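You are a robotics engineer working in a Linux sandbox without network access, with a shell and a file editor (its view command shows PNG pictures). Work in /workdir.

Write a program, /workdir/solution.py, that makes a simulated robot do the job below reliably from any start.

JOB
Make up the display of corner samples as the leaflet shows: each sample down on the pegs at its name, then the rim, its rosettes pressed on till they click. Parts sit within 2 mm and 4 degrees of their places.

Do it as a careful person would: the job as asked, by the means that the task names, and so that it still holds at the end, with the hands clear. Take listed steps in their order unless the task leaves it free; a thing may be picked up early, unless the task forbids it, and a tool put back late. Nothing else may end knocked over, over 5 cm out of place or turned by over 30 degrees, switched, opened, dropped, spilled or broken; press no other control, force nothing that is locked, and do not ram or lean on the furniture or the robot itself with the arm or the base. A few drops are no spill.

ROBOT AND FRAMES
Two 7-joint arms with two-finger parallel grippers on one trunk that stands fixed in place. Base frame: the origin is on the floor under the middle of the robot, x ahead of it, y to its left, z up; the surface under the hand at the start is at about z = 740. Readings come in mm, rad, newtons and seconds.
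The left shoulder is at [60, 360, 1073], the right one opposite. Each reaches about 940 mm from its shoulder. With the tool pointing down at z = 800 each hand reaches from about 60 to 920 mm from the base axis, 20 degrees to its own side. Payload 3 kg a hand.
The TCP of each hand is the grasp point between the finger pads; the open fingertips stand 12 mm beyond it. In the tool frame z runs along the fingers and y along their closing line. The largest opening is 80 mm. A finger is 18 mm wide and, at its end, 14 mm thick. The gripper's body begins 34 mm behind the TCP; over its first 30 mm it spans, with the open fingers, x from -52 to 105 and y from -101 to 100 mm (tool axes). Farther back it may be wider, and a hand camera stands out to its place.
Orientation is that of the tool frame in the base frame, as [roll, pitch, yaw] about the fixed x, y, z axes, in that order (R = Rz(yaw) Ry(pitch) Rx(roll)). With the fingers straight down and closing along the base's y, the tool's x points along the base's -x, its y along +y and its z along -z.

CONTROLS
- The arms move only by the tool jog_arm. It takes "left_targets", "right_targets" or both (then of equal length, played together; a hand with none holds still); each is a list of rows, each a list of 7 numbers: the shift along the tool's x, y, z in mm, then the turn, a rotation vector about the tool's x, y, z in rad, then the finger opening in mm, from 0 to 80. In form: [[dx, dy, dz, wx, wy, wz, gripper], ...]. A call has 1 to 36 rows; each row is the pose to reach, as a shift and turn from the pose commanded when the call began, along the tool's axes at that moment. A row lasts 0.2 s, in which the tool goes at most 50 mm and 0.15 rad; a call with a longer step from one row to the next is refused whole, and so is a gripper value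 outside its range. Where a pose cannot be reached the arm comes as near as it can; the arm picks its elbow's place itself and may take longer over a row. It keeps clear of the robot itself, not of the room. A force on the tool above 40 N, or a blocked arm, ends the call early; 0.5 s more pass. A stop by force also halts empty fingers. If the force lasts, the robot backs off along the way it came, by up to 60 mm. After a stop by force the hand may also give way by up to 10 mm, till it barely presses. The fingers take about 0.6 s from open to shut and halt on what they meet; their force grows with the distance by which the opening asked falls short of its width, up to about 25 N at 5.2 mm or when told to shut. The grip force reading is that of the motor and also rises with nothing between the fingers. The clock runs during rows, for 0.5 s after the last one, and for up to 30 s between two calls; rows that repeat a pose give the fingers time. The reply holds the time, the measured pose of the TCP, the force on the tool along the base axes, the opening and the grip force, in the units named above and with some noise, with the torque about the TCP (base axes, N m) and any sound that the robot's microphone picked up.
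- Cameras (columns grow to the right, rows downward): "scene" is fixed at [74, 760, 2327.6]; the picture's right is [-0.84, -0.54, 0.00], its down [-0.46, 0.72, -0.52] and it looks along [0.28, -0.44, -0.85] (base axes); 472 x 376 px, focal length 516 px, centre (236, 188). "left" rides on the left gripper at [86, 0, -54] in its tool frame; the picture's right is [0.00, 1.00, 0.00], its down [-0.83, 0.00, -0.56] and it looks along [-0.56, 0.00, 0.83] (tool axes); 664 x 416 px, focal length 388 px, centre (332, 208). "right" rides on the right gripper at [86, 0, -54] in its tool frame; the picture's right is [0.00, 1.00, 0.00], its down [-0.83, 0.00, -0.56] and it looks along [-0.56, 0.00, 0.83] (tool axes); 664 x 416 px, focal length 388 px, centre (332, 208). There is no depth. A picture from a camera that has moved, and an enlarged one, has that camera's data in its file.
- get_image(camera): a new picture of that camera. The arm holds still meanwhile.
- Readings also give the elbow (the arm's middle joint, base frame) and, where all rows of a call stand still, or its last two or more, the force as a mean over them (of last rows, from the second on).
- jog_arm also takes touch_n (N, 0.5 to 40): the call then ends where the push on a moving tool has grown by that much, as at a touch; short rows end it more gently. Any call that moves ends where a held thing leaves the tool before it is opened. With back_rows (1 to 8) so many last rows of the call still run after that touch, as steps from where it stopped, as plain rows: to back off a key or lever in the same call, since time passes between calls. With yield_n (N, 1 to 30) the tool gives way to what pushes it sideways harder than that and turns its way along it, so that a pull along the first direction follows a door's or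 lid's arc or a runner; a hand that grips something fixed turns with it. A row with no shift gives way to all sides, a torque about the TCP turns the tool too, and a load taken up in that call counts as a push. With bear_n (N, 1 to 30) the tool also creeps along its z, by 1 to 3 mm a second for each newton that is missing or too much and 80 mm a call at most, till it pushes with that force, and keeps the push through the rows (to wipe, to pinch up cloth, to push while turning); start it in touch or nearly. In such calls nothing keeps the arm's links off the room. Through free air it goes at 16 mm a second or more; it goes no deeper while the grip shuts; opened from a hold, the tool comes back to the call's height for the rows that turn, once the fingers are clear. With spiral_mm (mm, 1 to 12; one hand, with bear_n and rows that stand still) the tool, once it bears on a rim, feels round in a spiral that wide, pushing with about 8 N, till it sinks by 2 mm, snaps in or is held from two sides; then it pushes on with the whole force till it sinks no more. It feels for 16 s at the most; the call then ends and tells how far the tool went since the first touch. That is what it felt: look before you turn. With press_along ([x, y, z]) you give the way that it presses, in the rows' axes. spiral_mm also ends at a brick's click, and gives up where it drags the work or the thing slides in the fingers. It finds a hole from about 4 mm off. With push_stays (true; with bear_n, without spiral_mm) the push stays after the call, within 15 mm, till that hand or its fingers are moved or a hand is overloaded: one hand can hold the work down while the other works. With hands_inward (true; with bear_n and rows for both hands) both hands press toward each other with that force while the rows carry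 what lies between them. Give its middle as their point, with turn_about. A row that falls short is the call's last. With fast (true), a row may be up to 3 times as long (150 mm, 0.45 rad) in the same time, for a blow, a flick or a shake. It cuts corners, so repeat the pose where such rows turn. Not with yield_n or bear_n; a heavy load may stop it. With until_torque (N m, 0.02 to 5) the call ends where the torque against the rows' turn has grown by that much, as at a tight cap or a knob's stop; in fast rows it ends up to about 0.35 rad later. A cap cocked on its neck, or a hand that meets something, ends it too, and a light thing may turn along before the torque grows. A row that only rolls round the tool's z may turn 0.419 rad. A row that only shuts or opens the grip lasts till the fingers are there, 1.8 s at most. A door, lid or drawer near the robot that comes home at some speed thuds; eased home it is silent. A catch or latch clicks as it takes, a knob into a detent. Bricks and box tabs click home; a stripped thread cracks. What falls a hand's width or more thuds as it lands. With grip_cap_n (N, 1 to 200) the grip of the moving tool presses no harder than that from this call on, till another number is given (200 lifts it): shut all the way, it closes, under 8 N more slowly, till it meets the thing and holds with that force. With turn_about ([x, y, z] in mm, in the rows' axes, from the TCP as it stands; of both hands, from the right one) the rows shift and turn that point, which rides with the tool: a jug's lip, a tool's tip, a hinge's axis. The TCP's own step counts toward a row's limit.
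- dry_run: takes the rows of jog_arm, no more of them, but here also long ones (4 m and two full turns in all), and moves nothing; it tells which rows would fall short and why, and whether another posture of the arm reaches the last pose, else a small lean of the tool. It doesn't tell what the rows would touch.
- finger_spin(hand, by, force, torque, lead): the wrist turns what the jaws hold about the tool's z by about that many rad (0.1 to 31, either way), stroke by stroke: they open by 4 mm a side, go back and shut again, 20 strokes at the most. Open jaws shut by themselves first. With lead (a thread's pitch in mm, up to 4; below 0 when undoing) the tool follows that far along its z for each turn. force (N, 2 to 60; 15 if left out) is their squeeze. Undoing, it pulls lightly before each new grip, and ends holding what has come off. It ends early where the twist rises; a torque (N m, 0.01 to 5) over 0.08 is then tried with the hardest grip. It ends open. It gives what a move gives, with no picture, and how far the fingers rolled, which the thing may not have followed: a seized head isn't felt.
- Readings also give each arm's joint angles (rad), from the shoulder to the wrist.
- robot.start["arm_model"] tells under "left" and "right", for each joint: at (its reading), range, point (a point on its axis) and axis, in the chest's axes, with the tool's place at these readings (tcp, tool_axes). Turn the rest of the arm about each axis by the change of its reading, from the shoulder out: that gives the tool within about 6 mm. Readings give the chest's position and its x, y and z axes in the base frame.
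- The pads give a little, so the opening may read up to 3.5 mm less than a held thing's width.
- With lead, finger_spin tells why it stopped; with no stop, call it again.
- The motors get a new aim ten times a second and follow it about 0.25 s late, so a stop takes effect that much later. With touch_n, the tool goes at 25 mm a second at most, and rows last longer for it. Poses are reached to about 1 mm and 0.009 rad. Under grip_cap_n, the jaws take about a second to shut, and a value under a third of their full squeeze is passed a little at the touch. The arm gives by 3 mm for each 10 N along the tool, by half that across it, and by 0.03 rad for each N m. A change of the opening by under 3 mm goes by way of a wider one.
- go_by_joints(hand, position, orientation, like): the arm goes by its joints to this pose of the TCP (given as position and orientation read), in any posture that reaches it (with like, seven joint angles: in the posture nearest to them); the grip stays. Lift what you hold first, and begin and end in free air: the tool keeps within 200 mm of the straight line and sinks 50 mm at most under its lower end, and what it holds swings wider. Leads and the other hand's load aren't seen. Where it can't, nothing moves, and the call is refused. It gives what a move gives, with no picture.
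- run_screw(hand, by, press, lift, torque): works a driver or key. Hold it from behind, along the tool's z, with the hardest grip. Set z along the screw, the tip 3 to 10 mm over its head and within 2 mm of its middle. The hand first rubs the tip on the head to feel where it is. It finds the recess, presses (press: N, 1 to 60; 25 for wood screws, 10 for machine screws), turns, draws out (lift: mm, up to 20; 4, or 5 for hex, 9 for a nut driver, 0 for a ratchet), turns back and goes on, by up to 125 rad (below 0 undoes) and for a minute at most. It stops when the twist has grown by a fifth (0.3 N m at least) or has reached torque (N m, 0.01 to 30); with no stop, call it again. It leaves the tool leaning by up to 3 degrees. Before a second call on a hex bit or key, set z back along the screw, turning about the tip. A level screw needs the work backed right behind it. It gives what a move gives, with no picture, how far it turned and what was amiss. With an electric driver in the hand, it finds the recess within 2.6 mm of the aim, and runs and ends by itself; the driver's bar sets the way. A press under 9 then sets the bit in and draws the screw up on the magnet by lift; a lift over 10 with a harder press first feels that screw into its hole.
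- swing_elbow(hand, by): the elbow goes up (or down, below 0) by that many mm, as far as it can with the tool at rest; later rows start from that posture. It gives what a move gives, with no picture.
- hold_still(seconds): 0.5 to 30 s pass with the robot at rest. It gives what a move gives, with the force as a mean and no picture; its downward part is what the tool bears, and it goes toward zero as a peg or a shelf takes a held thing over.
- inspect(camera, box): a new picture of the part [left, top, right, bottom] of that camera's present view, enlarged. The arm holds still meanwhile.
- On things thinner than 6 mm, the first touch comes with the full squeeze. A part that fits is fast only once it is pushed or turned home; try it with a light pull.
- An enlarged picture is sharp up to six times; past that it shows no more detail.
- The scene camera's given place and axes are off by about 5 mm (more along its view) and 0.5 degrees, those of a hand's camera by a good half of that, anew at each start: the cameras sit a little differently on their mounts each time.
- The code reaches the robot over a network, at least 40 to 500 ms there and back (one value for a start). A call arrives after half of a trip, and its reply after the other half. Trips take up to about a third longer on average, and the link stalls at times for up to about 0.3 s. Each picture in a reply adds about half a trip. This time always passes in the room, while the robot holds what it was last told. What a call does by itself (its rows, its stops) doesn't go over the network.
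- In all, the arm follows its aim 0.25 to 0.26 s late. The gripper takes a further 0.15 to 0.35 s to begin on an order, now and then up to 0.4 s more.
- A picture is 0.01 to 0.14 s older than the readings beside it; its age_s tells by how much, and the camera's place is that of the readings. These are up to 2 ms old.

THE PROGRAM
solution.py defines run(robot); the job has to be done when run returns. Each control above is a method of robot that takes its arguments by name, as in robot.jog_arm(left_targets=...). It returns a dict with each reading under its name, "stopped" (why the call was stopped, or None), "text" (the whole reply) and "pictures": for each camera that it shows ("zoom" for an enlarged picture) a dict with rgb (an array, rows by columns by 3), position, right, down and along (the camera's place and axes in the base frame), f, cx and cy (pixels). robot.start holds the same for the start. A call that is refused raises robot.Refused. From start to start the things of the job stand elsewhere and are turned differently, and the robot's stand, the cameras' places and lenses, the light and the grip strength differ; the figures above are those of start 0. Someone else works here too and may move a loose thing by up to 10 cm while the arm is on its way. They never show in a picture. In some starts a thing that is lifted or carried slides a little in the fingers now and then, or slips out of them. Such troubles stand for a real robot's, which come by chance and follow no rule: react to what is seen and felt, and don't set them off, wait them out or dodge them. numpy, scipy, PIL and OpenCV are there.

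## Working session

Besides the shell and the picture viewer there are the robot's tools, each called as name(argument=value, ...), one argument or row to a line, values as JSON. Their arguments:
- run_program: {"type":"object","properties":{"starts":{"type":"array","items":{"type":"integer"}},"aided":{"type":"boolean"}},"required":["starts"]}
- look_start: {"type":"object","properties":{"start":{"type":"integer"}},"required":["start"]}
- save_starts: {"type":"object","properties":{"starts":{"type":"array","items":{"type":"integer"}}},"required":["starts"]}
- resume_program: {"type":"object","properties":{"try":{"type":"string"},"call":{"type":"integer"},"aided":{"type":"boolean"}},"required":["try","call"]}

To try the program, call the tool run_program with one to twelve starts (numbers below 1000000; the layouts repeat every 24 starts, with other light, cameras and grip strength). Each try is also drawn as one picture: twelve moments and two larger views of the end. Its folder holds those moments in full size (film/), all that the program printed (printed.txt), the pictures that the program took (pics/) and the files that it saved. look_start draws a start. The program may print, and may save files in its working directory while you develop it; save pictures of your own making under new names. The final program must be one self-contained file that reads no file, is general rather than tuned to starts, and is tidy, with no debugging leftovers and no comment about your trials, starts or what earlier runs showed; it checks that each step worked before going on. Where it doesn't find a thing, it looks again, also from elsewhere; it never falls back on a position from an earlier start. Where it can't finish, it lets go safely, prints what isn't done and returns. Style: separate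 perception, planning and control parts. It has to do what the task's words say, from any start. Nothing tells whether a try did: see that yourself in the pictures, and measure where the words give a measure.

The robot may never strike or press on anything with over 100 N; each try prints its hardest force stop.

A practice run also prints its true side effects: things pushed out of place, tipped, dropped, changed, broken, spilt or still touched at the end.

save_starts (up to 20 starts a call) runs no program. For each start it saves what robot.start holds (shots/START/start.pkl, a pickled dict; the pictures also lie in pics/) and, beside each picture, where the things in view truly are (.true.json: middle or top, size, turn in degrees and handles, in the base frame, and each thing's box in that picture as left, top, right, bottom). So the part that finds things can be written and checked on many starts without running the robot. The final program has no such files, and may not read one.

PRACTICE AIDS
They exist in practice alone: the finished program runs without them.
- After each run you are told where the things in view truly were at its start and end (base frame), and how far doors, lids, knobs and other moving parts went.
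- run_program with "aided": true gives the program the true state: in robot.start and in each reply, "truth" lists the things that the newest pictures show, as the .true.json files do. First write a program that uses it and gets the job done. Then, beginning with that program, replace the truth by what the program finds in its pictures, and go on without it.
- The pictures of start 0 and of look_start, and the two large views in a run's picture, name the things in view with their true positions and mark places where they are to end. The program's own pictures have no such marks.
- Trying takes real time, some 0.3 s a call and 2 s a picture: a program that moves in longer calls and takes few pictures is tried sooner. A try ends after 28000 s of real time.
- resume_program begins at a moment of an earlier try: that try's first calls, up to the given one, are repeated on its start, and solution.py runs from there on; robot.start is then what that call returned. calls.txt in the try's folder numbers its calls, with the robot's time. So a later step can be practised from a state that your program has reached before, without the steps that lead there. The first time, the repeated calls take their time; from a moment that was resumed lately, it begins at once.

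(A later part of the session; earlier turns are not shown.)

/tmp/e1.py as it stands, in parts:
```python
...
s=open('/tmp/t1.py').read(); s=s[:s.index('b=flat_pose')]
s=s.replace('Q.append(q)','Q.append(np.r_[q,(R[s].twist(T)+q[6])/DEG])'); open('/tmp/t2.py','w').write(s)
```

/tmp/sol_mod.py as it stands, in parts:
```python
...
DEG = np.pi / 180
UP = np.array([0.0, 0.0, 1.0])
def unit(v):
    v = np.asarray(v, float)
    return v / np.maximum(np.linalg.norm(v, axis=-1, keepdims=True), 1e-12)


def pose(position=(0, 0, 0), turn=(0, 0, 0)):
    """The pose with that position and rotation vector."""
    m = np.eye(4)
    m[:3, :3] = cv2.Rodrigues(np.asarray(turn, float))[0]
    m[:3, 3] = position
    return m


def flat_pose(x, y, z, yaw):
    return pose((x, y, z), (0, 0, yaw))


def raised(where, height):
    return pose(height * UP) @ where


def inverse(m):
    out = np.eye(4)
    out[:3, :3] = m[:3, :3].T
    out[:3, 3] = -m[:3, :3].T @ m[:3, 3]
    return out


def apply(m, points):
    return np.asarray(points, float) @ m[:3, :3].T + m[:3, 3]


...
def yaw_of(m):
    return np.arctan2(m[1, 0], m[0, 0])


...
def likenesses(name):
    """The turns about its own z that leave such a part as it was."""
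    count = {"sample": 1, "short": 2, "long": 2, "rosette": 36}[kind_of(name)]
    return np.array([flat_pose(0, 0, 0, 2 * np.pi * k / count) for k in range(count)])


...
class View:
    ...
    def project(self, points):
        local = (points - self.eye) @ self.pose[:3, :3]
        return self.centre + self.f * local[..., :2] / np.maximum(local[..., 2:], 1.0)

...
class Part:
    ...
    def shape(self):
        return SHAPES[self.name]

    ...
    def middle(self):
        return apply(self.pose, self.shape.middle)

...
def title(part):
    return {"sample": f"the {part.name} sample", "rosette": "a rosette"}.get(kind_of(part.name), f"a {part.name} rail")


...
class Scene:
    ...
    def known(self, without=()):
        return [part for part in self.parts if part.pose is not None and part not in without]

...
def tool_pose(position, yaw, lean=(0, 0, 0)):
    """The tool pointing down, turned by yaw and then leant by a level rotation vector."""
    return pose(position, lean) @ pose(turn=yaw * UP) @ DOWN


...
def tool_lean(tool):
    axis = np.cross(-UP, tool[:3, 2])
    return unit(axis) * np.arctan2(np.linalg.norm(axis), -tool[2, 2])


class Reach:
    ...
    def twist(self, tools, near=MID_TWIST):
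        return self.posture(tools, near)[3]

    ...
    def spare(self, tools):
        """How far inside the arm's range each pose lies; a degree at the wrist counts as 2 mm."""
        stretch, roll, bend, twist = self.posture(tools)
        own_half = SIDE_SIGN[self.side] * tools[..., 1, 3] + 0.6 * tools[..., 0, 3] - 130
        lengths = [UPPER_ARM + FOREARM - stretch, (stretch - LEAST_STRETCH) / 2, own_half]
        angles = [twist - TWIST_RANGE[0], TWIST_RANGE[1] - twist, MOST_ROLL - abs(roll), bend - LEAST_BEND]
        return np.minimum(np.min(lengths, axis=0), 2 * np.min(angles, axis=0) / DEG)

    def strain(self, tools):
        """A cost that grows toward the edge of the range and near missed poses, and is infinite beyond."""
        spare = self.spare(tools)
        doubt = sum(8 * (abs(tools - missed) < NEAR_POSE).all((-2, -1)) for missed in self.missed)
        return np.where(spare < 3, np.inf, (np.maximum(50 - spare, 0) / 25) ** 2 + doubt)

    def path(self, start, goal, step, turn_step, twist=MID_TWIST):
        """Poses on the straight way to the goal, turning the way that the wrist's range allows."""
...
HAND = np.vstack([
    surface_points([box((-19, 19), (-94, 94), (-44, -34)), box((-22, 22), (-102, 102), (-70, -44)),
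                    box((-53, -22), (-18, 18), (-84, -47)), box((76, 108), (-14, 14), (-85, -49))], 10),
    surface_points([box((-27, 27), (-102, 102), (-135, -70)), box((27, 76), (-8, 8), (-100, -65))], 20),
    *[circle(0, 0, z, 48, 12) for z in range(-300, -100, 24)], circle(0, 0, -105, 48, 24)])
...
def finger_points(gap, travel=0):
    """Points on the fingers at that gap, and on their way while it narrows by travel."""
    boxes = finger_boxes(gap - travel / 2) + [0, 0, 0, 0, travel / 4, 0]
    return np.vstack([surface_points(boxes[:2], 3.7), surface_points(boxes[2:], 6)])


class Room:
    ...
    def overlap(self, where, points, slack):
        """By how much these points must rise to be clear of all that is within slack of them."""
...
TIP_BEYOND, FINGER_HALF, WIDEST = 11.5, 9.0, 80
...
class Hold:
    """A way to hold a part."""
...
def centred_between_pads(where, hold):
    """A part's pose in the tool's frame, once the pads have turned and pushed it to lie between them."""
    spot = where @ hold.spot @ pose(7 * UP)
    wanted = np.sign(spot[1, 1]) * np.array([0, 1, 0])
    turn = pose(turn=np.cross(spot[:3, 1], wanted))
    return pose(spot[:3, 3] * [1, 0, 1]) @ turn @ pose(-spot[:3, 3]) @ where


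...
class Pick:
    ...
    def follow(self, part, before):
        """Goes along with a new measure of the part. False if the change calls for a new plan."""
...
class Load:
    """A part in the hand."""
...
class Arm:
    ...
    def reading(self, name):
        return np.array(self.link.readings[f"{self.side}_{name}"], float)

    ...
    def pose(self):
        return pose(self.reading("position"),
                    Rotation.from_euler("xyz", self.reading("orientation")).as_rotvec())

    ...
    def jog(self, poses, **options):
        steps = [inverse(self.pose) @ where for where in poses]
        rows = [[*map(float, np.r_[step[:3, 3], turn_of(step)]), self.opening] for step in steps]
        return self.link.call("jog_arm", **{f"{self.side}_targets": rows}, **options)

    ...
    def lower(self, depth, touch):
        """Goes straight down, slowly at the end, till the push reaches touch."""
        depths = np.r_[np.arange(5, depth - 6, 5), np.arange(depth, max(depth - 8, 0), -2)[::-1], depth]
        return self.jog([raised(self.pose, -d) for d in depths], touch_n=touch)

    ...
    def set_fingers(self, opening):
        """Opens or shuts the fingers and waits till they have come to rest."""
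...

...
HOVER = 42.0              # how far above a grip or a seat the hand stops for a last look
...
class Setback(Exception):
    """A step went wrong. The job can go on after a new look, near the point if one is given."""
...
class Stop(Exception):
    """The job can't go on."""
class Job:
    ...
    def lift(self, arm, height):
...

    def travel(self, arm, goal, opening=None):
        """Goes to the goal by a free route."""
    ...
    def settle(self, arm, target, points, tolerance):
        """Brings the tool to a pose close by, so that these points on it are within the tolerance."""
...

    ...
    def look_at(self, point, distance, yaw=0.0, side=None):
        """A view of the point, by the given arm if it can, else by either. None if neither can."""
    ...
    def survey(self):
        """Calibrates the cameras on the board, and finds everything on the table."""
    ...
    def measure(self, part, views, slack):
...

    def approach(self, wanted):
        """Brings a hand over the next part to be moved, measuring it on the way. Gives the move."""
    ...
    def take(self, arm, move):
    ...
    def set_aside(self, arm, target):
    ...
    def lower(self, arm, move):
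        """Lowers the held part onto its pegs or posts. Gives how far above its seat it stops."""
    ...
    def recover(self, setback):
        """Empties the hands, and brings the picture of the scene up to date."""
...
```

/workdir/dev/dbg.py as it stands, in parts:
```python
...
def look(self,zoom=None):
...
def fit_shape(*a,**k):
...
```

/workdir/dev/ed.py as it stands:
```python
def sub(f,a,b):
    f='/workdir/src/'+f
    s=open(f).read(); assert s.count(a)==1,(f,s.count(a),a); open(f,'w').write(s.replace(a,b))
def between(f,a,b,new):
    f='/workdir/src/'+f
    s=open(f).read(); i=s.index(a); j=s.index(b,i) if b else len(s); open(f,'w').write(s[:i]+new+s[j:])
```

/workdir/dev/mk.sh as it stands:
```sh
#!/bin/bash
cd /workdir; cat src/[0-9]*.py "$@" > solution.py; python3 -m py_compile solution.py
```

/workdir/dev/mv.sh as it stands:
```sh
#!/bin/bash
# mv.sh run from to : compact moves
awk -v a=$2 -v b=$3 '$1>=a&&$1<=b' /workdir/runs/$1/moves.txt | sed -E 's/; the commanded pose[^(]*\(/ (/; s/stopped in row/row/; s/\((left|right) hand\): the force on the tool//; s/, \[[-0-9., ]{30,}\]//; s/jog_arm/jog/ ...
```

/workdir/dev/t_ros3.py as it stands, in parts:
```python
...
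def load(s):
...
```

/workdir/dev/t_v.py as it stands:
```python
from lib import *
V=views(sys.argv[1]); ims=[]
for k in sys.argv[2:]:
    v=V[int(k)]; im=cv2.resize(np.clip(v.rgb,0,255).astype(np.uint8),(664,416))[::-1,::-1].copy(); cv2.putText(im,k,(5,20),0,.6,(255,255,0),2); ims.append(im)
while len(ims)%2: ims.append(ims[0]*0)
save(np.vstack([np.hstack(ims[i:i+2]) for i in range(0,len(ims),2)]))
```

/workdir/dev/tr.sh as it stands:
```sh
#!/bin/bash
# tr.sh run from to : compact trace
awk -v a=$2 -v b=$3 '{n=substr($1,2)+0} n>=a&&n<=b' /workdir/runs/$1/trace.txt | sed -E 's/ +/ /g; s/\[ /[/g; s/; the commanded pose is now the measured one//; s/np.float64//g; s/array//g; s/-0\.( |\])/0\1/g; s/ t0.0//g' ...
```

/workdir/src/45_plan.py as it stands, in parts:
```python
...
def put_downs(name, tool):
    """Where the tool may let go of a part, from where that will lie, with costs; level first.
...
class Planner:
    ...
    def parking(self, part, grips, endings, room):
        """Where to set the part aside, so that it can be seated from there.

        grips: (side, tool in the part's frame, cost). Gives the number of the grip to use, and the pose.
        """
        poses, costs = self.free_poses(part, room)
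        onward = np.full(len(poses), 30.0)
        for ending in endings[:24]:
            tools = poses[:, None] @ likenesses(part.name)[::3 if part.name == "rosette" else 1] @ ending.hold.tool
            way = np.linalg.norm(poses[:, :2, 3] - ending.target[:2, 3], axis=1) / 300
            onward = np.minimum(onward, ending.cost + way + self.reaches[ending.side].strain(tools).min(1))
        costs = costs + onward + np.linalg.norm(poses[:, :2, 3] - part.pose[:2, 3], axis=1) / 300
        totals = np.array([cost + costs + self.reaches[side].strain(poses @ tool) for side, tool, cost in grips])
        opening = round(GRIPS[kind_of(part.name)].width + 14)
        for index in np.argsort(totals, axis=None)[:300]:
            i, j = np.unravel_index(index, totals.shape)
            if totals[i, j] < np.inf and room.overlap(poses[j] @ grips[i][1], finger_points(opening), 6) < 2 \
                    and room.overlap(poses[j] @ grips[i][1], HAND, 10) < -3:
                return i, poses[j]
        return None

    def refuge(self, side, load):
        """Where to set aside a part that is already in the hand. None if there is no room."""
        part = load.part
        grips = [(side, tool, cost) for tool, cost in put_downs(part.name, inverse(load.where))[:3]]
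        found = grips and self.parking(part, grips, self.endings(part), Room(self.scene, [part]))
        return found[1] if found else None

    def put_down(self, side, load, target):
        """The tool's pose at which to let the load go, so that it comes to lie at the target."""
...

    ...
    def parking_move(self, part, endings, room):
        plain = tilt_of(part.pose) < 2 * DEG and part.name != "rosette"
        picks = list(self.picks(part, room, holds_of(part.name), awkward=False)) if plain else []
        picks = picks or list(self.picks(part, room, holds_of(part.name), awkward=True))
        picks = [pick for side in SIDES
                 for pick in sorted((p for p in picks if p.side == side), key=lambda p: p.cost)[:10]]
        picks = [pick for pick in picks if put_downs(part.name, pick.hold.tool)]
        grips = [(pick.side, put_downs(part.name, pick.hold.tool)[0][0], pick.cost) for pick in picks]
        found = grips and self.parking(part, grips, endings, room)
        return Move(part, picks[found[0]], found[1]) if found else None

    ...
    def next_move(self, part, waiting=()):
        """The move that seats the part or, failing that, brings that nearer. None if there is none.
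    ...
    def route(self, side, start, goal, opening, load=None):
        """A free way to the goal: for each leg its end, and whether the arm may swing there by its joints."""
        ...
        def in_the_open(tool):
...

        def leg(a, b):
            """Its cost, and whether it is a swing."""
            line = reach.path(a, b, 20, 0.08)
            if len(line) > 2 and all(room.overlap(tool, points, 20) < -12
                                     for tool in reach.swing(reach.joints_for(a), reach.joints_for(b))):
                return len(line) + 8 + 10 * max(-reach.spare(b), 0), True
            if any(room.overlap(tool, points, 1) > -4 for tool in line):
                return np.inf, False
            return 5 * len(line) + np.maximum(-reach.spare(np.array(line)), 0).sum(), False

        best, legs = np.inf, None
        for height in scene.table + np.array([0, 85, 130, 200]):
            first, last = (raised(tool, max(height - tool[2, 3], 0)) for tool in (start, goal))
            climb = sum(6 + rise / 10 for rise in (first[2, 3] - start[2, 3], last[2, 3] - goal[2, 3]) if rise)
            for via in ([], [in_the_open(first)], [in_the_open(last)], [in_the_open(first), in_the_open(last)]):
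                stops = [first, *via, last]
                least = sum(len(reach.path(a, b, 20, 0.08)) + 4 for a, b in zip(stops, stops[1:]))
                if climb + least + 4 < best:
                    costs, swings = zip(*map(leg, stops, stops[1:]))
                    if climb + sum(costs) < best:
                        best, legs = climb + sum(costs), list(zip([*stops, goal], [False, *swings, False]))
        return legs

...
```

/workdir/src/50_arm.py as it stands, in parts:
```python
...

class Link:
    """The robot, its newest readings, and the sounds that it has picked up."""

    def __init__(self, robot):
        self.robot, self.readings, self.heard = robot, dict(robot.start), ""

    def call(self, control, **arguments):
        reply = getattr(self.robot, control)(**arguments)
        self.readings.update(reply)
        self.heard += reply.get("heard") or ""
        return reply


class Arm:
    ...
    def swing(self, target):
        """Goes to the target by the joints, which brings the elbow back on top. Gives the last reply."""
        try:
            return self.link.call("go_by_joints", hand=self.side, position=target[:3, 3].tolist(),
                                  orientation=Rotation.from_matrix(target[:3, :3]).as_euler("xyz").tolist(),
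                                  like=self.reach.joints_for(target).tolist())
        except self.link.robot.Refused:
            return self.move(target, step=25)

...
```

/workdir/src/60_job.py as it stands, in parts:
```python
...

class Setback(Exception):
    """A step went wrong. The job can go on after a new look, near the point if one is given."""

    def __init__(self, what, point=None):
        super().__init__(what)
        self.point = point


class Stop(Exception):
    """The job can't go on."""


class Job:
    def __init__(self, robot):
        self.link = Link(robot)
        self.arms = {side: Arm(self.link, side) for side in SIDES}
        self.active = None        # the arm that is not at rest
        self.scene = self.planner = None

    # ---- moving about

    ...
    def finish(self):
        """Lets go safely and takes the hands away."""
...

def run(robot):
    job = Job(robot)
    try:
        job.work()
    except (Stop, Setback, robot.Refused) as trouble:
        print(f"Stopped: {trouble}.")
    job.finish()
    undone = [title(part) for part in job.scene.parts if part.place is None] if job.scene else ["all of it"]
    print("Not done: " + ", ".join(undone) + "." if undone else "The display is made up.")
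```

View /workdir/view/m.png

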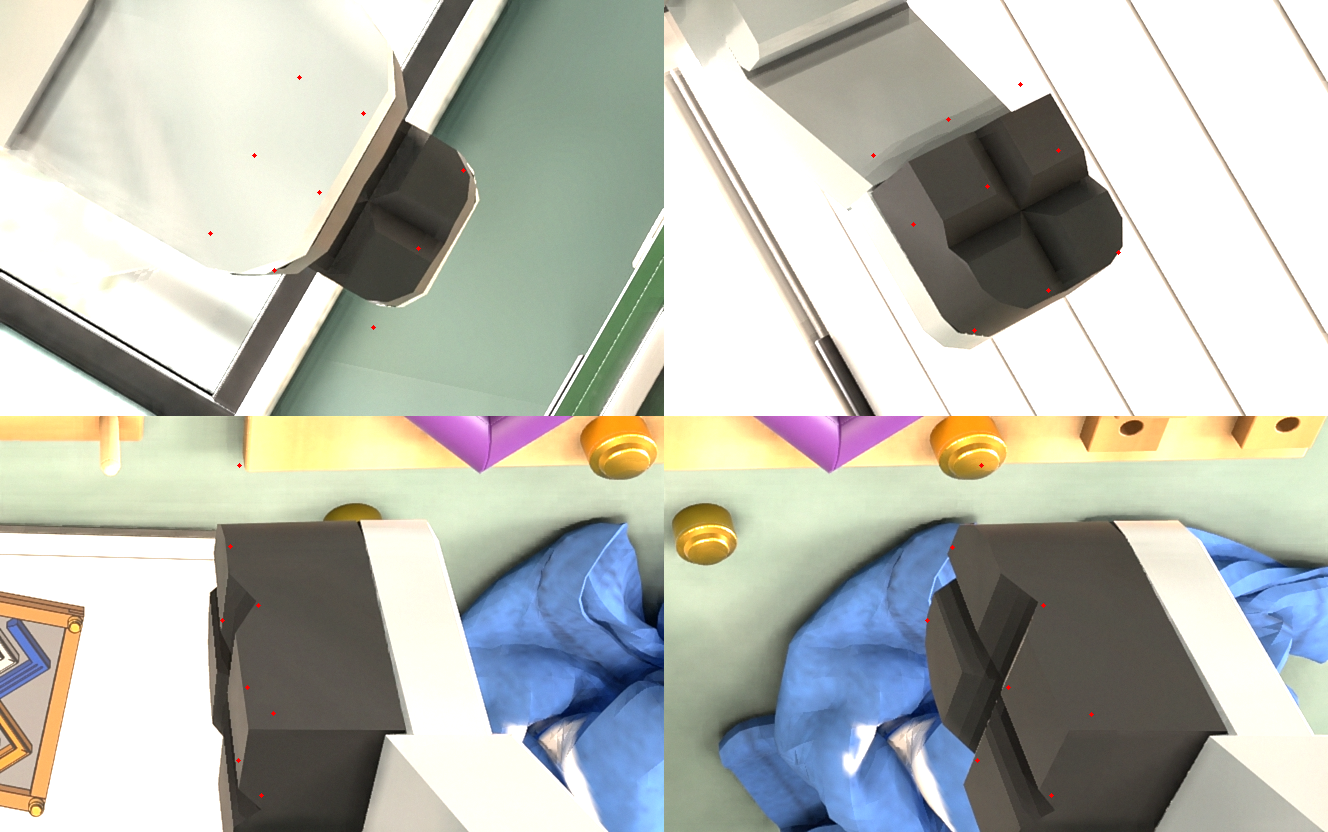

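```bash
cd /workdir; cat > dev/x15.py <<'EOF'
def work(self):
    self.survey(); sc,pl=self.scene,self.planner
    part=min((p for p in sc.parts if p.name=='rosette' and p.middle[1]<0),key=pl.difficulty)
    move=self.approach(part); arm=self.arms[move.pick.side]; self.take(arm,move)
    home=flat_pose(450,-330,sc.table,0); self.set_aside(arm,home)
    import random; random.seed(1)
    trials=[(l,a,c) for l in (42,51) for a in (-3,0,3,5.5,8) for c in (2.7,1.0)]; random.shuffle(trials)
    for l,a,c in trials:
      try:
        lean=l*DEG; h=c+TIP_BEYOND*np.cos(lean)+FINGER_HALF*np.sin(lean); spot=pose((a,0,0))
        hold=Hold(spot,spot@tool_pose(h*UP,0,(0,lean,0)),0,False)
        views=[self.look_at(part.middle,200,0,'right')]; self.measure(part,views,7.0)
        st=min(part.pose@likenesses('rosette'),key=lambda s:arm.reach.strain(s@hold.tool)+abs(yaw_of(s)-1.9))
        pick=Pick('right',hold,st,st@hold.tool,37,9,True); before=part.pose
        self.travel(arm,raised(pick.tool,HOVER),37); self.measure(part,[arm.look()],3.0); pick.follow(part,before)
        self.settle(arm,raised(pick.tool,24),[(0,0,0)],0.5); arm.lower(arm.pose[2,3]-pick.tool[2,3],touch=5)
        err=(inverse(pick.stance)@arm.pose-hold.tool)[:3,3]; F=arm.reading('contact_force')[2]
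        arm.set_fingers(0); g0=arm.gap; at=arm.pose
        arm.load=Load(part,hold,centred_between_pads(inverse(arm.pose)@pick.stance,hold)); w0=arm.load.where
        arm.move(raised(at,12),step=10,rest=2); g1=arm.gap
        if g1>15:
            p=arm.pose; arm.jog([pose((12*np.sin(k),12*np.cos(k*1.3)-12,3*np.sin(k*2)))@p for k in range(30)]+[p]*2)
            arm.jog([p]*25)
        g2=arm.gap; d=None
        if g2>15:
            v=arm.look(); cc,rr=v.project(apply(v.tool@w0,part.shape.middle)); left,top=np.clip((cc-110,rr-69),0,v.size-(220,138)).astype(int).tolist(); v=arm.look([left,top,left+220,top+138])
            f=fit_shape(part.shape,v.tool@w0,[v],[5,1,0,0,0,0],frame=v.tool@w0); d=((inverse(v.tool@w0)@f.pose)[:3,3],round(float(f.quality),2))
            arm.move(raised(at,0.5),step=4,touch_n=4); part.pose=flat_pose(*(arm.pose@w0)[:2,3],sc.table,0)
        print('T',l,a,c,'err',err,'F',F,'gaps',g0,g1,g2,d,flush=True)
        arm.load=None; arm.set_fingers(37); self.lift(arm,50)
      except Setback as e:
        print('T',l,a,c,e); arm.load=None; self.recover(Setback('x',np.array([450,-330,740.]))); part=min((p for p in sc.known() if p.name=='rosette'),key=lambda p:p.middle[0])
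    raise Stop('test')
Job.work=work
EOF
dev/mk.sh dev/dbg.py dev/x15.py
```

```text
(no output)
```

run_program(
  starts=[0,12],
)

```text
start 0: the program ran to its end; ended at 133 s after 68 calls; force stops 0; side effects: none; picture: runs/032_start0/film.png
truly, at the start (base frame, mm): gold corner sample middle [566.0, 212.0, 761.0], turned 137.0 degrees; black corner sample middle [679.0, -346.0, 760.0], turned 135.0 degrees; red corner sample middle [702.0, 216.0, 761.0], turned 137.0 degrees; white corner sample middle [770.0, -346.0, 761.0], turned 135.0 degrees; green corner sample middle [543.0, -346.0, 760.0], turned 135.0 degrees; brown corner sample middle [656.0, 215.0, 761.0], turned 137.0 degrees; blue corner sample middle [634.0, -346.0, 761.0], turned 135.0 degrees; silver corner sample middle [520.0, 210.0, 761.0], turned 137.0 degrees; orange corner sample middle [588.0, -346.0, 760.0], turned 135.0 degrees; purple corner sample middle [747.0, 218.0, 761.0], turned 137.0 degrees; beige corner sample middle [725.0, -346.0, 760.0], turned 135.0 degrees; pink corner sample middle [611.0, 213.0, 761.0], turned 137.0 degrees; short rim rail middle [654.0, 310.0, 758.0], turned 2.0 degrees; long rim rail middle [680.0, -441.0, 758.0], turned 0.0 degrees; short rim rail middle [653.0, 358.0, 758.0], turned 2.0 degrees; long rim rail middle [680.0, -489.0, 758.0], turned 0.0 degrees
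truly, at the end (base frame, mm): black corner sample middle [679.0, -346.0, 760.0], turned 135.0 degrees; red corner sample middle [702.0, 216.0, 761.0], turned 137.0 degrees; white corner sample middle [770.0, -346.0, 761.0], turned 135.0 degrees; green corner sample middle [543.0, -346.0, 760.0], turned 135.0 degrees; brown corner sample middle [656.0, 215.0, 761.0], turned 137.0 degrees; blue corner sample middle [634.0, -346.0, 761.0], turned 135.0 degrees; orange corner sample middle [588.0, -346.0, 760.0], turned 135.0 degrees; purple corner sample middle [747.0, 218.0, 761.0], turned 137.0 degrees; beige corner sample middle [725.0, -346.0, 760.0], turned 135.0 degrees; pink corner sample middle [611.0, 213.0, 761.0], turned 137.0 degrees; short rim rail middle [654.0, 310.0, 758.0], turned 2.0 degrees; long rim rail middle [680.0, -441.0, 758.0], turned 0.0 degrees; short rim rail middle [653.0, 358.0, 758.0], turned 2.0 degrees; long rim rail middle [680.0, -489.0, 758.0], turned 0.0 degrees; brass rosette middle [806.0, 267.0, 758.0], turned 92.0 degrees; brass rosette middle [863.0, 192.0, 747.0], turned 5.0 degrees
Stopped: a rosette is not where it was.
Not done: the gold sample, the black sample, the red sample, the white sample, the green sample, the walnut sample, the blue sample, the silver sample, the orange sample, the plum sample, the pine sample, the pink sample, a short rail, a short rail, a long rail, a long rail, a rosette, a rosette, a rosette, a rosette.

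start 12: the program ran to its end; ended at 772 s after 379 calls; force stops 1, the hardest at 40 N; side effects: none; picture: runs/032_start12/film.png
truly, at the start (base frame, mm): gold corner sample middle [565.0, 190.0, 761.0], turned 133.0 degrees; black corner sample middle [679.0, -396.0, 760.0], turned 135.0 degrees; red corner sample middle [702.0, 186.0, 761.0], turned 133.0 degrees; white corner sample middle [770.0, -396.0, 761.0], turned 135.0 degrees; green corner sample middle [542.0, -396.0, 760.0], turned 135.0 degrees; brown corner sample middle [656.0, 188.0, 761.0], turned 133.0 degrees; blue corner sample middle [633.0, -396.0, 761.0], turned 135.0 degrees; silver corner sample middle [520.0, 192.0, 761.0], turned 133.0 degrees; orange corner sample middle [588.0, -396.0, 760.0], turned 135.0 degrees; purple corner sample middle [747.0, 185.0, 761.0], turned 133.0 degrees; beige corner sample middle [724.0, -396.0, 760.0], turned 135.0 degrees; pink corner sample middle [611.0, 189.0, 761.0], turned 133.0 degrees; short rim rail middle [660.0, 283.0, 758.0], turned -2.0 degrees; long rim rail middle [680.0, -491.0, 758.0], turned 0.0 degrees; short rim rail middle [670.0, 369.0, 755.0], turned 12.0 degrees; long rim rail middle [680.0, -539.0, 758.0], turned 0.0 degrees
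truly, at the end (base frame, mm): gold corner sample middle [565.0, 190.0, 761.0], turned 133.0 degrees; black corner sample middle [679.0, -396.0, 760.0], turned 135.0 degrees; red corner sample middle [702.0, 186.0, 761.0], turned 133.0 degrees; white corner sample middle [770.0, -396.0, 761.0], turned 135.0 degrees; green corner sample middle [542.0, -396.0, 760.0], turned 135.0 degrees; brown corner sample middle [656.0, 188.0, 761.0], turned 133.0 degrees; blue corner sample middle [633.0, -396.0, 761.0], turned 135.0 degrees; silver corner sample middle [520.0, 192.0, 761.0], turned 133.0 degrees; orange corner sample middle [588.0, -396.0, 760.0], turned 135.0 degrees; purple corner sample middle [747.0, 185.0, 761.0], turned 133.0 degrees; beige corner sample middle [724.0, -396.0, 760.0], turned 135.0 degrees; pink corner sample middle [611.0, 189.0, 761.0], turned 133.0 degrees; short rim rail middle [660.0, 283.0, 758.0], turned -2.0 degrees; long rim rail middle [680.0, -491.0, 758.0], turned 0.0 degrees; short rim rail middle [670.0, 369.0, 755.0], turned 12.0 degrees; long rim rail middle [680.0, -539.0, 758.0], turned 0.0 degrees
T 51 -3 1.0 err [0.1 0.  2.9] F 0.5 gaps 19.5 19.3 19.3 (array([-0.2,  0.1,  0. ]), 0.86)
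T 42 3 1.0 err [0.6 0.3 0.4] F -0.4 gaps 19.9 19.9 19.9 (array([ 0.2,  0.1, -0. ]), 0.8)
T 51 5.5 1.0 err [1.1 1.1 2. ] F 1.0 gaps 19.8 19.8 19.8 (array([-0.4,  0.1, -0. ]), 0.83)
T 51 8 1.0 err [0.2 0.3 0.5] F 1.3 gaps 19.7 19.7 19.7 (array([-0. ,  0.1,  0. ]), 0.83)
T 42 8 1.0 err [-0.4 -0.4 -0.2] F 0.3 gaps 19.6 19.6 19.6 (array([-0.1,  0.1,  0. ]), 0.83)
T 42 -3 2.7 err [ 0.2  0.4 -0.1] F -0.2 gaps 19.7 19.7 19.7 (array([-0.2,  0.1,  0. ]), 0.8)
T 51 5.5 2.7 err [0.1 0.  0.1] F 2.0 gaps 19.5 19.5 19.5 (array([-0.2,  0.1,  0. ]), 0.83)
T 42 -3 1.0 err [-0.3  0.   0.1] F 0.1 gaps 19.7 19.7 19.7 (array([ 0.6, -0. , -0. ]), 0.67)
T 51 3 1.0 err [ 1.4 -0.9  2.2] F 0.3 gaps 19.7 19.7 19.7 (array([-0.2,  0.2,  0. ]), 0.84)
T 42 5.5 2.7 err [-0.4  0.1  0.4] F 0.4 gaps 19.4 19.4 19.4 (array([0.3, 0.1, 0. ]), 0.8)
T 51 -3 2.7 err [-0.2 -0.   1.4] F 0.0 gaps 19.2 19.2 19.2 (array([0.2, 0.2, 0. ]), 0.84)
T 51 0 1.0 err [ 0.3 -0.6  3.1] F 0.0 gaps 19.7 19.7 19.7 (array([ 0. , -0.1, -0. ]), 0.85)
T 51 3 2.7 err [0.5 0.3 0.6] F 1.8 gaps 19.7 19.7 0.0 None
T 51 0 2.7 err [-0.3 -0.3  1.7] F 0.1 gaps 19.7 19.7 19.7 (array([-0.3,  0.2,  0. ]), 0.84)
T 42 5.5 1.0 err [0.8 0.2 0.4] F 0.1 gaps 19.5 19.5 0.1 None
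T 42 0 1.0 a rosette is not where it was
T 42 8 2.7 a rosette is not where it was
T 42 0 2.7 err [ 0.1  0.  -0.1] F -0.2 gaps 20.0 20.0 20.0 (array([-0.5, -0.2,  0. ]), 0.79)
T 51 8 2.7 err [-0.2  0.4  0.6] F 0.7 gaps 19.4 19.4 19.4 (array([-0. ,  0.1,  0. ]), 0.83)
T 42 3 2.7 err [-0.4  0.1 -0.8] F 0.0 gaps 20.0 20.0 20.0 (array([ 0.,  0., -0.]), 0.76)
Stopped: test.
Not done: the gold sample, the black sample, the red sample, the white sample, the green sample, the walnut sample, the blue sample, the silver sample, the orange sample, the plum sample, the pine sample, the pink sample, a short rail, a short rail, a long rail, a long rail, a rosette, a rosette, a rosette, a rosette.
```

```bash
cd /workdir; grep -E '!!|RECOVER|find_missing' runs/032_start12/trace.txt | cut -c1-260; echo; dev/tr.sh 032_start0 56 80 200; n=$(grep -m1 -E '!!.*(40 N|too high|above)' runs/032_start12/trace.txt | sed -E 's/^\[([0-9]+)\].*/\1/'); echo $n; grep -v "as much as" runs/032_start12/moves.txt | grep stopped | cut -c1-250
```

```text
[89]    !! 179.8 stopped in row 10 (right hand): the force on the tool passed its limit at 40 N (the readings are from after the stop); the commanded pose is now the measured one {}
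[284]    !! 575.9 stopped in row 14 (right hand): the held thing left the tool; the commanded pose is now the measured one {}
[314]    !! 639.3 stopped in row 26 (right hand): the held thing left the tool; the commanded pose is now the measured one {}
[319] RECOVER x
[323] find_missing (array([ 450., -330.,  740.]),) [] -> [] pic 79
[327] RECOVER x
[332] find_missing (array([ 450., -330.,  740.]),) [] -> [] pic 83
[377] RECOVER the end

[56] board [654.8 -65.9 754.3] y-0.0 leaf [201.3 16. -14.5] y-2.1 missing [] [('rosette', ([805.9, 266.6, 756.8]), 0), ('rosette', ([862.5, 191.9, 745.8]), 0), ('rosette', ([871.9, -369.9, 751.5]), 50
[60] refit rosette True [0.3 -0.2 0 ] r[0. 0. 0] q0.66 pics [15, 16]
[65] refit rosette False q0.06 pics [17]
[65] RECOVER the end
[68] END real 121 in calls 59 cpu 62
89
89 179.8 jog_arm stopped in row 10 (right hand): the force on the tool passed its limit at 40 N (the readings are from after the stop); the commanded pose is now the measured one ('right', [458.0, -354.7, 772.4], [0.284, 0.543, -0.033, 2.25, -0.642, 
284 575.9 jog_arm stopped in row 14 (right hand): the held thing left the tool; the commanded pose is now the measured one ('right', [438.0, -339.2, 768.5], [0.309, 0.534, -0.014, 2.286, -0.621, 1.14, -0.243], [-0.1, -0.5, -0.2], 0.0) 
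314 639.3 jog_arm stopped in row 26 (right hand): the held thing left the tool; the commanded pose is now the measured one ('right', [439.4, -340.1, 768.8], [0.232, 0.454, 0.005, 2.381, -0.632, 0.962, -0.269], [-0.3, 0.5, -0.1], 0.1) 
```

```bash
cd /workdir/dev; grep "^\[56\]" ../runs/032_start0/trace.txt; python3 t_v.py 032_start0 15 16 17 7; cd ..; dev/mv.sh 032_start0 56 68
```

```text
[56] board [654.8 -65.9 754.3] y-0.0 t0.0 leaf [201.3  16.  -14.5] y-2.1 t0.0 missing [] [('rosette', array([805.9, 266.6, 756.8]), 0), ('rosette', array([862.5, 191.9, 745.8]), 0), ('rosette', array([ 871.9, -369.9,  751.5]), 50), ('rosette', array([ 920.5, -330.5,  745.8]), 0)]
56 79.6 gj ('left' [400.1 380.1 1060.3] [0.3 -0.1 0.6] 80.0) 
57 113.2 gj ('right' [873.7 -357.8 846.3] [-0.4 -0.5 0.1] 80.0) 
59 114.7 gj ('right' [869.9 -349.0 846.6] [0.8 -0.1 -0.2] 80.0) 
61 119.6 jog ('right' [869.8 -348.8 869.5] [0.0 -0.2 -0.1] 80.0) 
62 121.1 gj ('right' [910.6 -323.1 869.6] [-0.4 -0.3 -1.4] 80.0) 
63 123.6 jog ('right' [910.5 -324.0 798.3] [0.2 0.3 -0.5] 80.0) 
64 125.1 jog ('right' [910.5 -324.0 798.4] [0.0 0.2 0.1] 60.9) 
66 127.1 jog ('right' [911.1 -323.9 815.1] [0.0 -1.4 -0.1] 60.9) 
67 129.4 jog ('right' [910.5 -324.3 870.1] [0.9 -1.0 0.5] 60.9) 
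68 133.2 gj ('right' [400.1 -380.0 1060.3] [-0.3 1.0 0.1] 60.9) 
```

View /workdir/view/m.png

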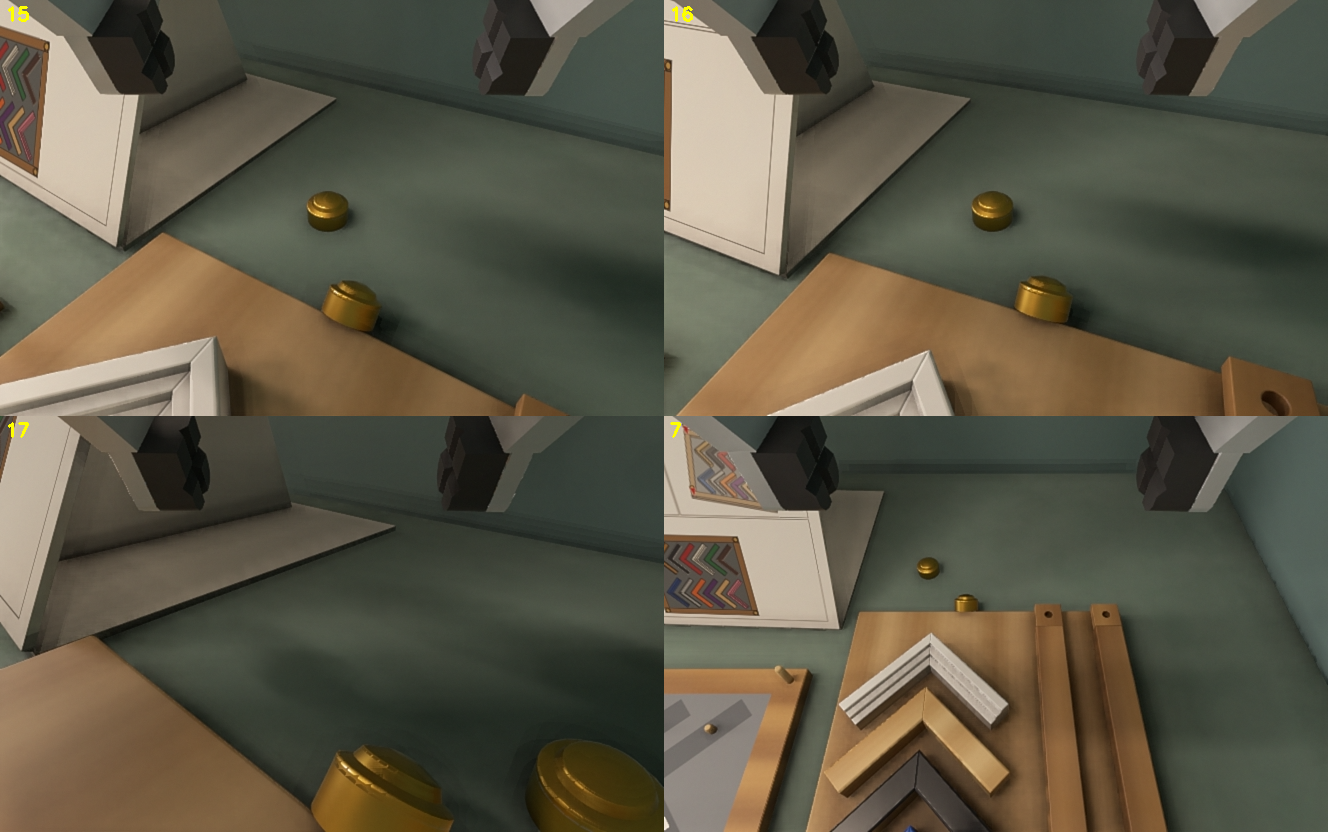

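```bash
cd /workdir/dev; cat > /tmp/e.py <<'EOF'
from ed import *
between('60_job.py','class Setback(Exception):','class Job:','')
sub('50_arm.py','''class Link:''','''class Setback(Exception):
    """A step went wrong. The job can go on after a new look, near the point if one is given."""

    def __init__(self, what, point=None):
        super().__init__(what)
        self.point = point


class Stop(Exception):
    """The job can't go on."""


class Link:''')
sub('50_arm.py','''        reply = getattr(self.robot, control)(**arguments)
''','''        try:
            reply = getattr(self.robot, control)(**arguments)
        except self.robot.Refused as refusal:
            raise Setback(f"{control} was refused: {refusal}") from refusal
''')
sub('50_arm.py','except self.link.robot.Refused:','except Setback:')
between('60_job.py','def run(robot):',None,'''def run(robot):
    job = Job(robot)
    try:
        job.work()
    except (Stop, Setback) as trouble:
        print(f"Stopped: {trouble}.")
    finally:
        job.finish()
    undone = [title(part) for part in job.scene.parts if part.place is None] if job.scene else ["all of it"]
    print("Not done: " + ", ".join(undone) + "." if undone else "The display is made up.")
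''')
sub('45_plan.py','''            climb = sum(6 + rise / 10 for rise in (first[2, 3] - start[2, 3], last[2, 3] - goal[2, 3]) if rise)
''','''            rises = (first[2, 3] - start[2, 3], last[2, 3] - goal[2, 3])
            climb = sum(6 + rise / (2.5 if load else 10) for rise in rises if rise)     # a load may slip: keep it low
''')
sub('45_plan.py','''        costs = costs + onward + np.linalg.norm(poses[:, :2, 3] - part.pose[:2, 3], axis=1) / 300
        totals = np.array([cost + costs + self.reaches[side].strain(poses @ tool) for side, tool, cost in grips])
''','''        costs = costs + onward + np.linalg.norm(poses[:, :2, 3] - part.pose[:2, 3], axis=1) / 300
        totals = []
        for side, start, tool, cost in grips:
            reach = self.reaches[side]
            turn = abs(reach.twist(poses @ tool) - reach.twist(start))
            totals.append(cost + costs + reach.strain(poses @ tool) + (turn / np.pi) ** 2)
        totals = np.array(totals)
''')
sub('45_plan.py','''            if totals[i, j] < np.inf and room.overlap(poses[j] @ grips[i][1], finger_points(opening), 6) < 2 \\
                    and room.overlap(poses[j] @ grips[i][1], HAND, 10) < -3:
''','''            tool = poses[j] @ grips[i][2]
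            if (totals[i, j] < np.inf and room.overlap(tool, finger_points(opening), 6) < 2
                    and room.overlap(tool, HAND, 10) < -3):
''')
sub('45_plan.py','''grips: (side, tool in the part's frame, cost). Gives the number of the grip to use, and the pose.''','''grips: (side, tool at the start, tool in the part's frame at the end, cost).
        Gives the number of the grip to use, and the part's pose.''')
sub('45_plan.py','''grips = [(side, tool, cost) for tool, cost in put_downs(part.name, inverse(load.where))[:3]]''','''held = inverse(load.where)
        grips = [(side, part.pose @ held, tool, cost) for tool, cost in put_downs(part.name, held)[:3]]''')
sub('45_plan.py','''grips = [(pick.side, put_downs(''','''grips = [(pick.side, pick.tool, put_downs(''')
EOF
PYTHONPATH=. python3 /tmp/e.py; cd ..; dev/mk.sh; cd dev; python3 -c "import lib"; cat > /tmp/t.py <<'EOF'
import sys; sys.path.insert(0,'/workdir/dev')
from t_ros3 import *
for s in (11,0,16,20,3,8):
  sc=load(s); pl=Planner(sc,R)
  for n in range(9):
    loose=[p for p in sc.known() if p.place is None]
    if not loose: break
    part=min(loose,key=pl.difficulty); m=pl.next_move(part)
    if m is None: break
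    P=m.pick; L=Load(part,P.hold,inverse(P.tool)@P.stance)
    goal=raised(pl.put_down(P.side,L,m.target),58) if m.place is None else raised(m.target@P.hold.tool,42)
    legs=pl.route(P.side,raised(P.tool,58-(part.pose[2,3]-sc.table)),goal,21,L)
    print(s,part.middle[:2].round(),'lean',round(np.linalg.norm(tool_lean(P.tool))/DEG),m.place,'dtw',round((R[P.side].twist(goal)-R[P.side].twist(P.tool))/DEG),'sp',round(R[P.side].spare(goal)),[(*e[:3,3].round().astype(int).tolist(),'S' if w else 'j') for e,w in legs])
    m.part.pose,m.part.place=m.target,m.place
EOF
python3 /tmp/t.py | sed 's/, /,/g'
```

```text
11 [813. 249.] lean 10 0 dtw -13 sp 58 [(813,249,813,'j'),(796,105,826,'S'),(796,105,826,'j')]
11 [ 886. -387.] lean 20 1 dtw -96 sp 69 [(886,-387,814,'j'),(525,-237,827,'S'),(796,-237,827,'S'),(796,-237,827,'j')]
11 [ 928. -324.] lean 42 None dtw 85 sp 48 [(928,-324,940,'j'),(440,-306,940,'S'),(440,-306,815,'j')]
11 [ 440. -306.] lean 0 3 dtw 38 sp 84 [(440,-306,812,'j'),(514,-237,824,'S'),(514,-237,824,'j')]
11 [915. 174.] lean 51 None dtw 74 sp 68 [(913,176,940,'j'),(398,159,940,'S'),(398,159,815,'j')]
11 [395. 159.] lean 0 2 dtw -108 sp 93 [(395,159,812,'j'),(514,105,824,'S'),(514,105,824,'j')]
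0 [806. 267.] lean 10 0 dtw 243 sp 58 [(806,267,813,'j'),(796,105,826,'S'),(796,105,826,'j')]
0 [ 866. -371.] lean 10 1 dtw -81 sp 71 [(866,-371,813,'j'),(525,-237,826,'S'),(796,-237,826,'S'),(796,-237,826,'j')]
0 [862. 192.] lean 20 2 dtw 127 sp 77 [(862,192,814,'j'),(514,105,827,'S'),(514,105,827,'j')]
0 [ 921. -330.] lean 37 None dtw 89 sp 48 [(921,-330,870,'j'),(440,-291,870,'S'),(440,-291,815,'j')]
0 [ 440. -291.] lean 0 3 dtw 40 sp 84 [(440,-291,812,'j'),(514,-237,824,'S'),(514,-237,824,'j')]
16 [815. 212.] lean 10 0 dtw -1 sp 42 [(815,212,813,'j'),(796,55,826,'S'),(796,55,826,'j')]
16 [ 889. -476.] lean 20 1 dtw -87 sp 67 [(889,-476,814,'j'),(525,-365,814,'S'),(796,-287,827,'S'),(796,-287,827,'j')]
16 [ 905. -364.] lean 26 None dtw 108 sp 70 [(903,-366,870,'j'),(441,-507,870,'S'),(441,-507,815,'j')]
16 [ 439. -505.] lean 0 3 dtw -165 sp 82 [(439,-505,812,'j'),(514,-286,824,'S'),(514,-286,824,'j')]
16 [898. 128.] lean 47 None dtw 75 sp 66 [(896,131,940,'j'),(413,110,940,'S'),(413,110,815,'j')]
16 [410. 110.] lean 0 2 dtw 2 sp 97 [(410,110,812,'j'),(514,56,824,'S'),(514,56,824,'j')]
20 [815. 311.] lean 0 0 dtw -12 sp 42 [(815,311,812,'j'),(796,155,824,'S'),(796,155,824,'j')]
20 [ 887. -356.] lean 20 1 dtw -94 sp 66 [(887,-356,814,'j'),(525,-186,827,'S'),(796,-187,827,'S'),(796,-187,827,'j')]
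20 [ 884. -282.] lean 26 3 dtw -180 sp 85 [(884,-282,869,'j'),(514,-186,869,'S'),(514,-186,827,'j')]
20 [903. 228.] lean 47 None dtw 72 sp 77 [(901,230,939,'j'),(413,210,939,'S'),(413,210,815,'j')]
20 [410. 210.] lean 0 2 dtw -1 sp 89 [(410,210,812,'j'),(514,156,824,'S'),(514,156,824,'j')]
3 [815. 261.] lean 10 0 dtw -14 sp 58 [(815,261,813,'j'),(796,105,826,'S'),(796,105,826,'j')]
3 [ 890. -365.] lean 20 1 dtw -35 sp 81 [(890,-365,825,'j'),(796,-237,827,'S'),(796,-237,827,'j')]
3 [909. 192.] lean 42 None dtw 92 sp 74 [(909,192,940,'j'),(440,159,940,'S'),(440,159,816,'j')]
3 [440. 159.] lean 0 2 dtw -1 sp 93 [(440,159,812,'j'),(514,105,825,'S'),(514,105,825,'j')]
3 [ 889. -309.] lean 26 None dtw 107 sp 75 [(891,-307,870,'j'),(438,-454,870,'S'),(438,-454,815,'j')]
3 [ 440. -456.] lean 0 3 dtw -164 sp 84 [(440,-456,812,'j'),(514,-237,825,'S'),(514,-237,825,'j')]
8 [815. 298.] lean 10 0 dtw -17 sp 58 [(815,298,813,'j'),(525,185,813,'S'),(796,106,826,'S'),(796,106,826,'j')]
8 [808. 205.] lean 0 2 dtw -18 sp 93 [(808,205,812,'j'),(514,106,824,'S'),(514,106,824,'j')]
8 [ 904. -439.] lean 26 1 dtw -85 sp 53 [(904,-439,824,'j'),(525,-315,824,'S'),(796,-236,827,'S'),(796,-236,827,'j')]
8 [ 905. -304.] lean 42 None dtw 71 sp 49 [(903,-306,939,'j'),(442,-308,939,'S'),(442,-308,815,'j')]
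8 [ 440. -305.] lean 0 3 dtw 38 sp 84 [(440,-305,812,'j'),(514,-236,824,'S'),(514,-236,824,'j')]
```

```bash
cd /workdir/dev; cat > /tmp/e.py <<'EOF'
from ed import *
sub('45_plan.py','''            for via in ([], [in_the_open(first)], [in_the_open(last)], [in_the_open(first), in_the_open(last)]):
''','''            detours = [in_the_open(first), in_the_open(last), drawn_back @ first, drawn_back @ last]
            for via in ([], *zip(detours), detours[:2]):
''')
sub('45_plan.py','''        best, legs = np.inf, None
        for height in''','''        best, legs, drawn_back = np.inf, None, pose(-110 * scene.board[:3, 0])
        for height in''')
EOF
PYTHONPATH=. python3 /tmp/e.py; cd ..; dev/mk.sh; cd dev; python3 -c "import lib"; time python3 /tmp/t.py | sed 's/, /,/g' | grep -E "lean (26|3|4|5)"
```

```text
11 [ 928. -324.] lean 42 None dtw 85 sp 48 [(928,-324,815,'j'),(818,-324,815,'j'),(440,-306,815,'S'),(440,-306,815,'j')]
11 [915. 174.] lean 51 None dtw 74 sp 68 [(913,176,940,'j'),(398,159,940,'S'),(398,159,815,'j')]
0 [ 921. -330.] lean 37 None dtw 89 sp 48 [(921,-330,815,'j'),(811,-330,815,'j'),(440,-291,815,'S'),(440,-291,815,'j')]
16 [ 905. -364.] lean 26 None dtw 108 sp 70 [(903,-366,815,'j'),(793,-366,815,'j'),(441,-507,815,'S'),(441,-507,815,'j')]
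16 [898. 128.] lean 47 None dtw 75 sp 66 [(896,131,940,'j'),(413,110,940,'S'),(413,110,815,'j')]
20 [ 884. -282.] lean 26 3 dtw -180 sp 85 [(884,-282,814,'j'),(774,-282,814,'j'),(514,-186,827,'S'),(514,-186,827,'j')]
20 [903. 228.] lean 47 None dtw 72 sp 77 [(901,230,939,'j'),(413,210,939,'S'),(413,210,815,'j')]
3 [909. 192.] lean 42 None dtw 92 sp 74 [(909,192,940,'j'),(440,159,940,'S'),(440,159,816,'j')]
3 [ 889. -309.] lean 26 None dtw 107 sp 75 [(891,-307,815,'j'),(781,-307,815,'j'),(438,-454,815,'S'),(438,-454,815,'j')]
8 [ 904. -439.] lean 26 1 dtw -85 sp 53 [(904,-439,814,'j'),(794,-439,814,'S'),(796,-236,827,'S'),(796,-236,827,'j')]
8 [ 905. -304.] lean 42 None dtw 71 sp 49 [(903,-306,939,'j'),(442,-308,939,'S'),(442,-308,815,'j')]
real	0m40.958s
user	0m40.988s
sys	0m0.172s
```

```bash
cd /workdir/dev; cat > /tmp/e.py <<'EOF'
from ed import *
sub('45_plan.py','''drawn_back @ first, drawn_back @ last]''','''drawn_back(first), drawn_back(last)]''')
sub('45_plan.py','''        best, legs, drawn_back = np.inf, None, pose(-110 * scene.board[:3, 0])
''','''        best, legs = np.inf, None
''')
sub('45_plan.py','''        def leg(a, b):''','''        def drawn_back(tool):
            return pose(-110 * unit(tool[:3, 2] * [1, 1, 0] + 0.2 * scene.board[:3, 0])) @ tool

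        def leg(a, b):''')
EOF
PYTHONPATH=. python3 /tmp/e.py; cd ..; dev/mk.sh; cd dev; python3 -c "import lib"; time python3 /tmp/t.py | sed 's/, /,/g' | grep -E "lean (26|3|4|5)"
```

```text
11 [ 928. -324.] lean 42 None dtw 85 sp 48 [(928,-324,815,'j'),(834,-381,815,'j'),(440,-306,815,'S'),(440,-306,815,'j')]
11 [915. 174.] lean 51 None dtw 74 sp 68 [(913,176,825,'j'),(829,247,825,'j'),(398,159,825,'S'),(398,159,815,'j')]
0 [ 921. -330.] lean 37 None dtw 89 sp 48 [(921,-330,815,'j'),(826,-386,815,'j'),(440,-291,815,'S'),(440,-291,815,'j')]
16 [ 905. -364.] lean 26 None dtw 108 sp 70 [(903,-366,815,'j'),(805,-417,815,'j'),(441,-507,815,'S'),(441,-507,815,'j')]
16 [898. 128.] lean 47 None dtw 75 sp 66 [(896,131,825,'j'),(811,201,825,'j'),(413,110,825,'S'),(413,110,815,'j')]
20 [ 884. -282.] lean 26 3 dtw -180 sp 85 [(884,-282,814,'j'),(774,-282,814,'j'),(514,-186,827,'S'),(514,-186,827,'j')]
20 [903. 228.] lean 47 None dtw 72 sp 77 [(901,230,824,'j'),(817,301,824,'j'),(413,210,824,'S'),(413,210,815,'j')]
3 [909. 192.] lean 42 None dtw 92 sp 74 [(909,192,940,'j'),(440,159,940,'S'),(440,159,816,'j')]
3 [ 889. -309.] lean 26 None dtw 107 sp 75 [(891,-307,815,'j'),(794,-358,815,'j'),(438,-454,815,'S'),(438,-454,815,'j')]
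8 [ 904. -439.] lean 26 1 dtw -85 sp 53 [(904,-439,814,'j'),(795,-426,814,'S'),(796,-236,827,'S'),(796,-236,827,'j')]
8 [ 905. -304.] lean 42 None dtw 71 sp 49 [(903,-306,815,'j'),(809,-363,815,'j'),(442,-308,815,'S'),(442,-308,815,'j')]
real	0m41.476s
user	0m41.529s
sys	0m0.134s
```

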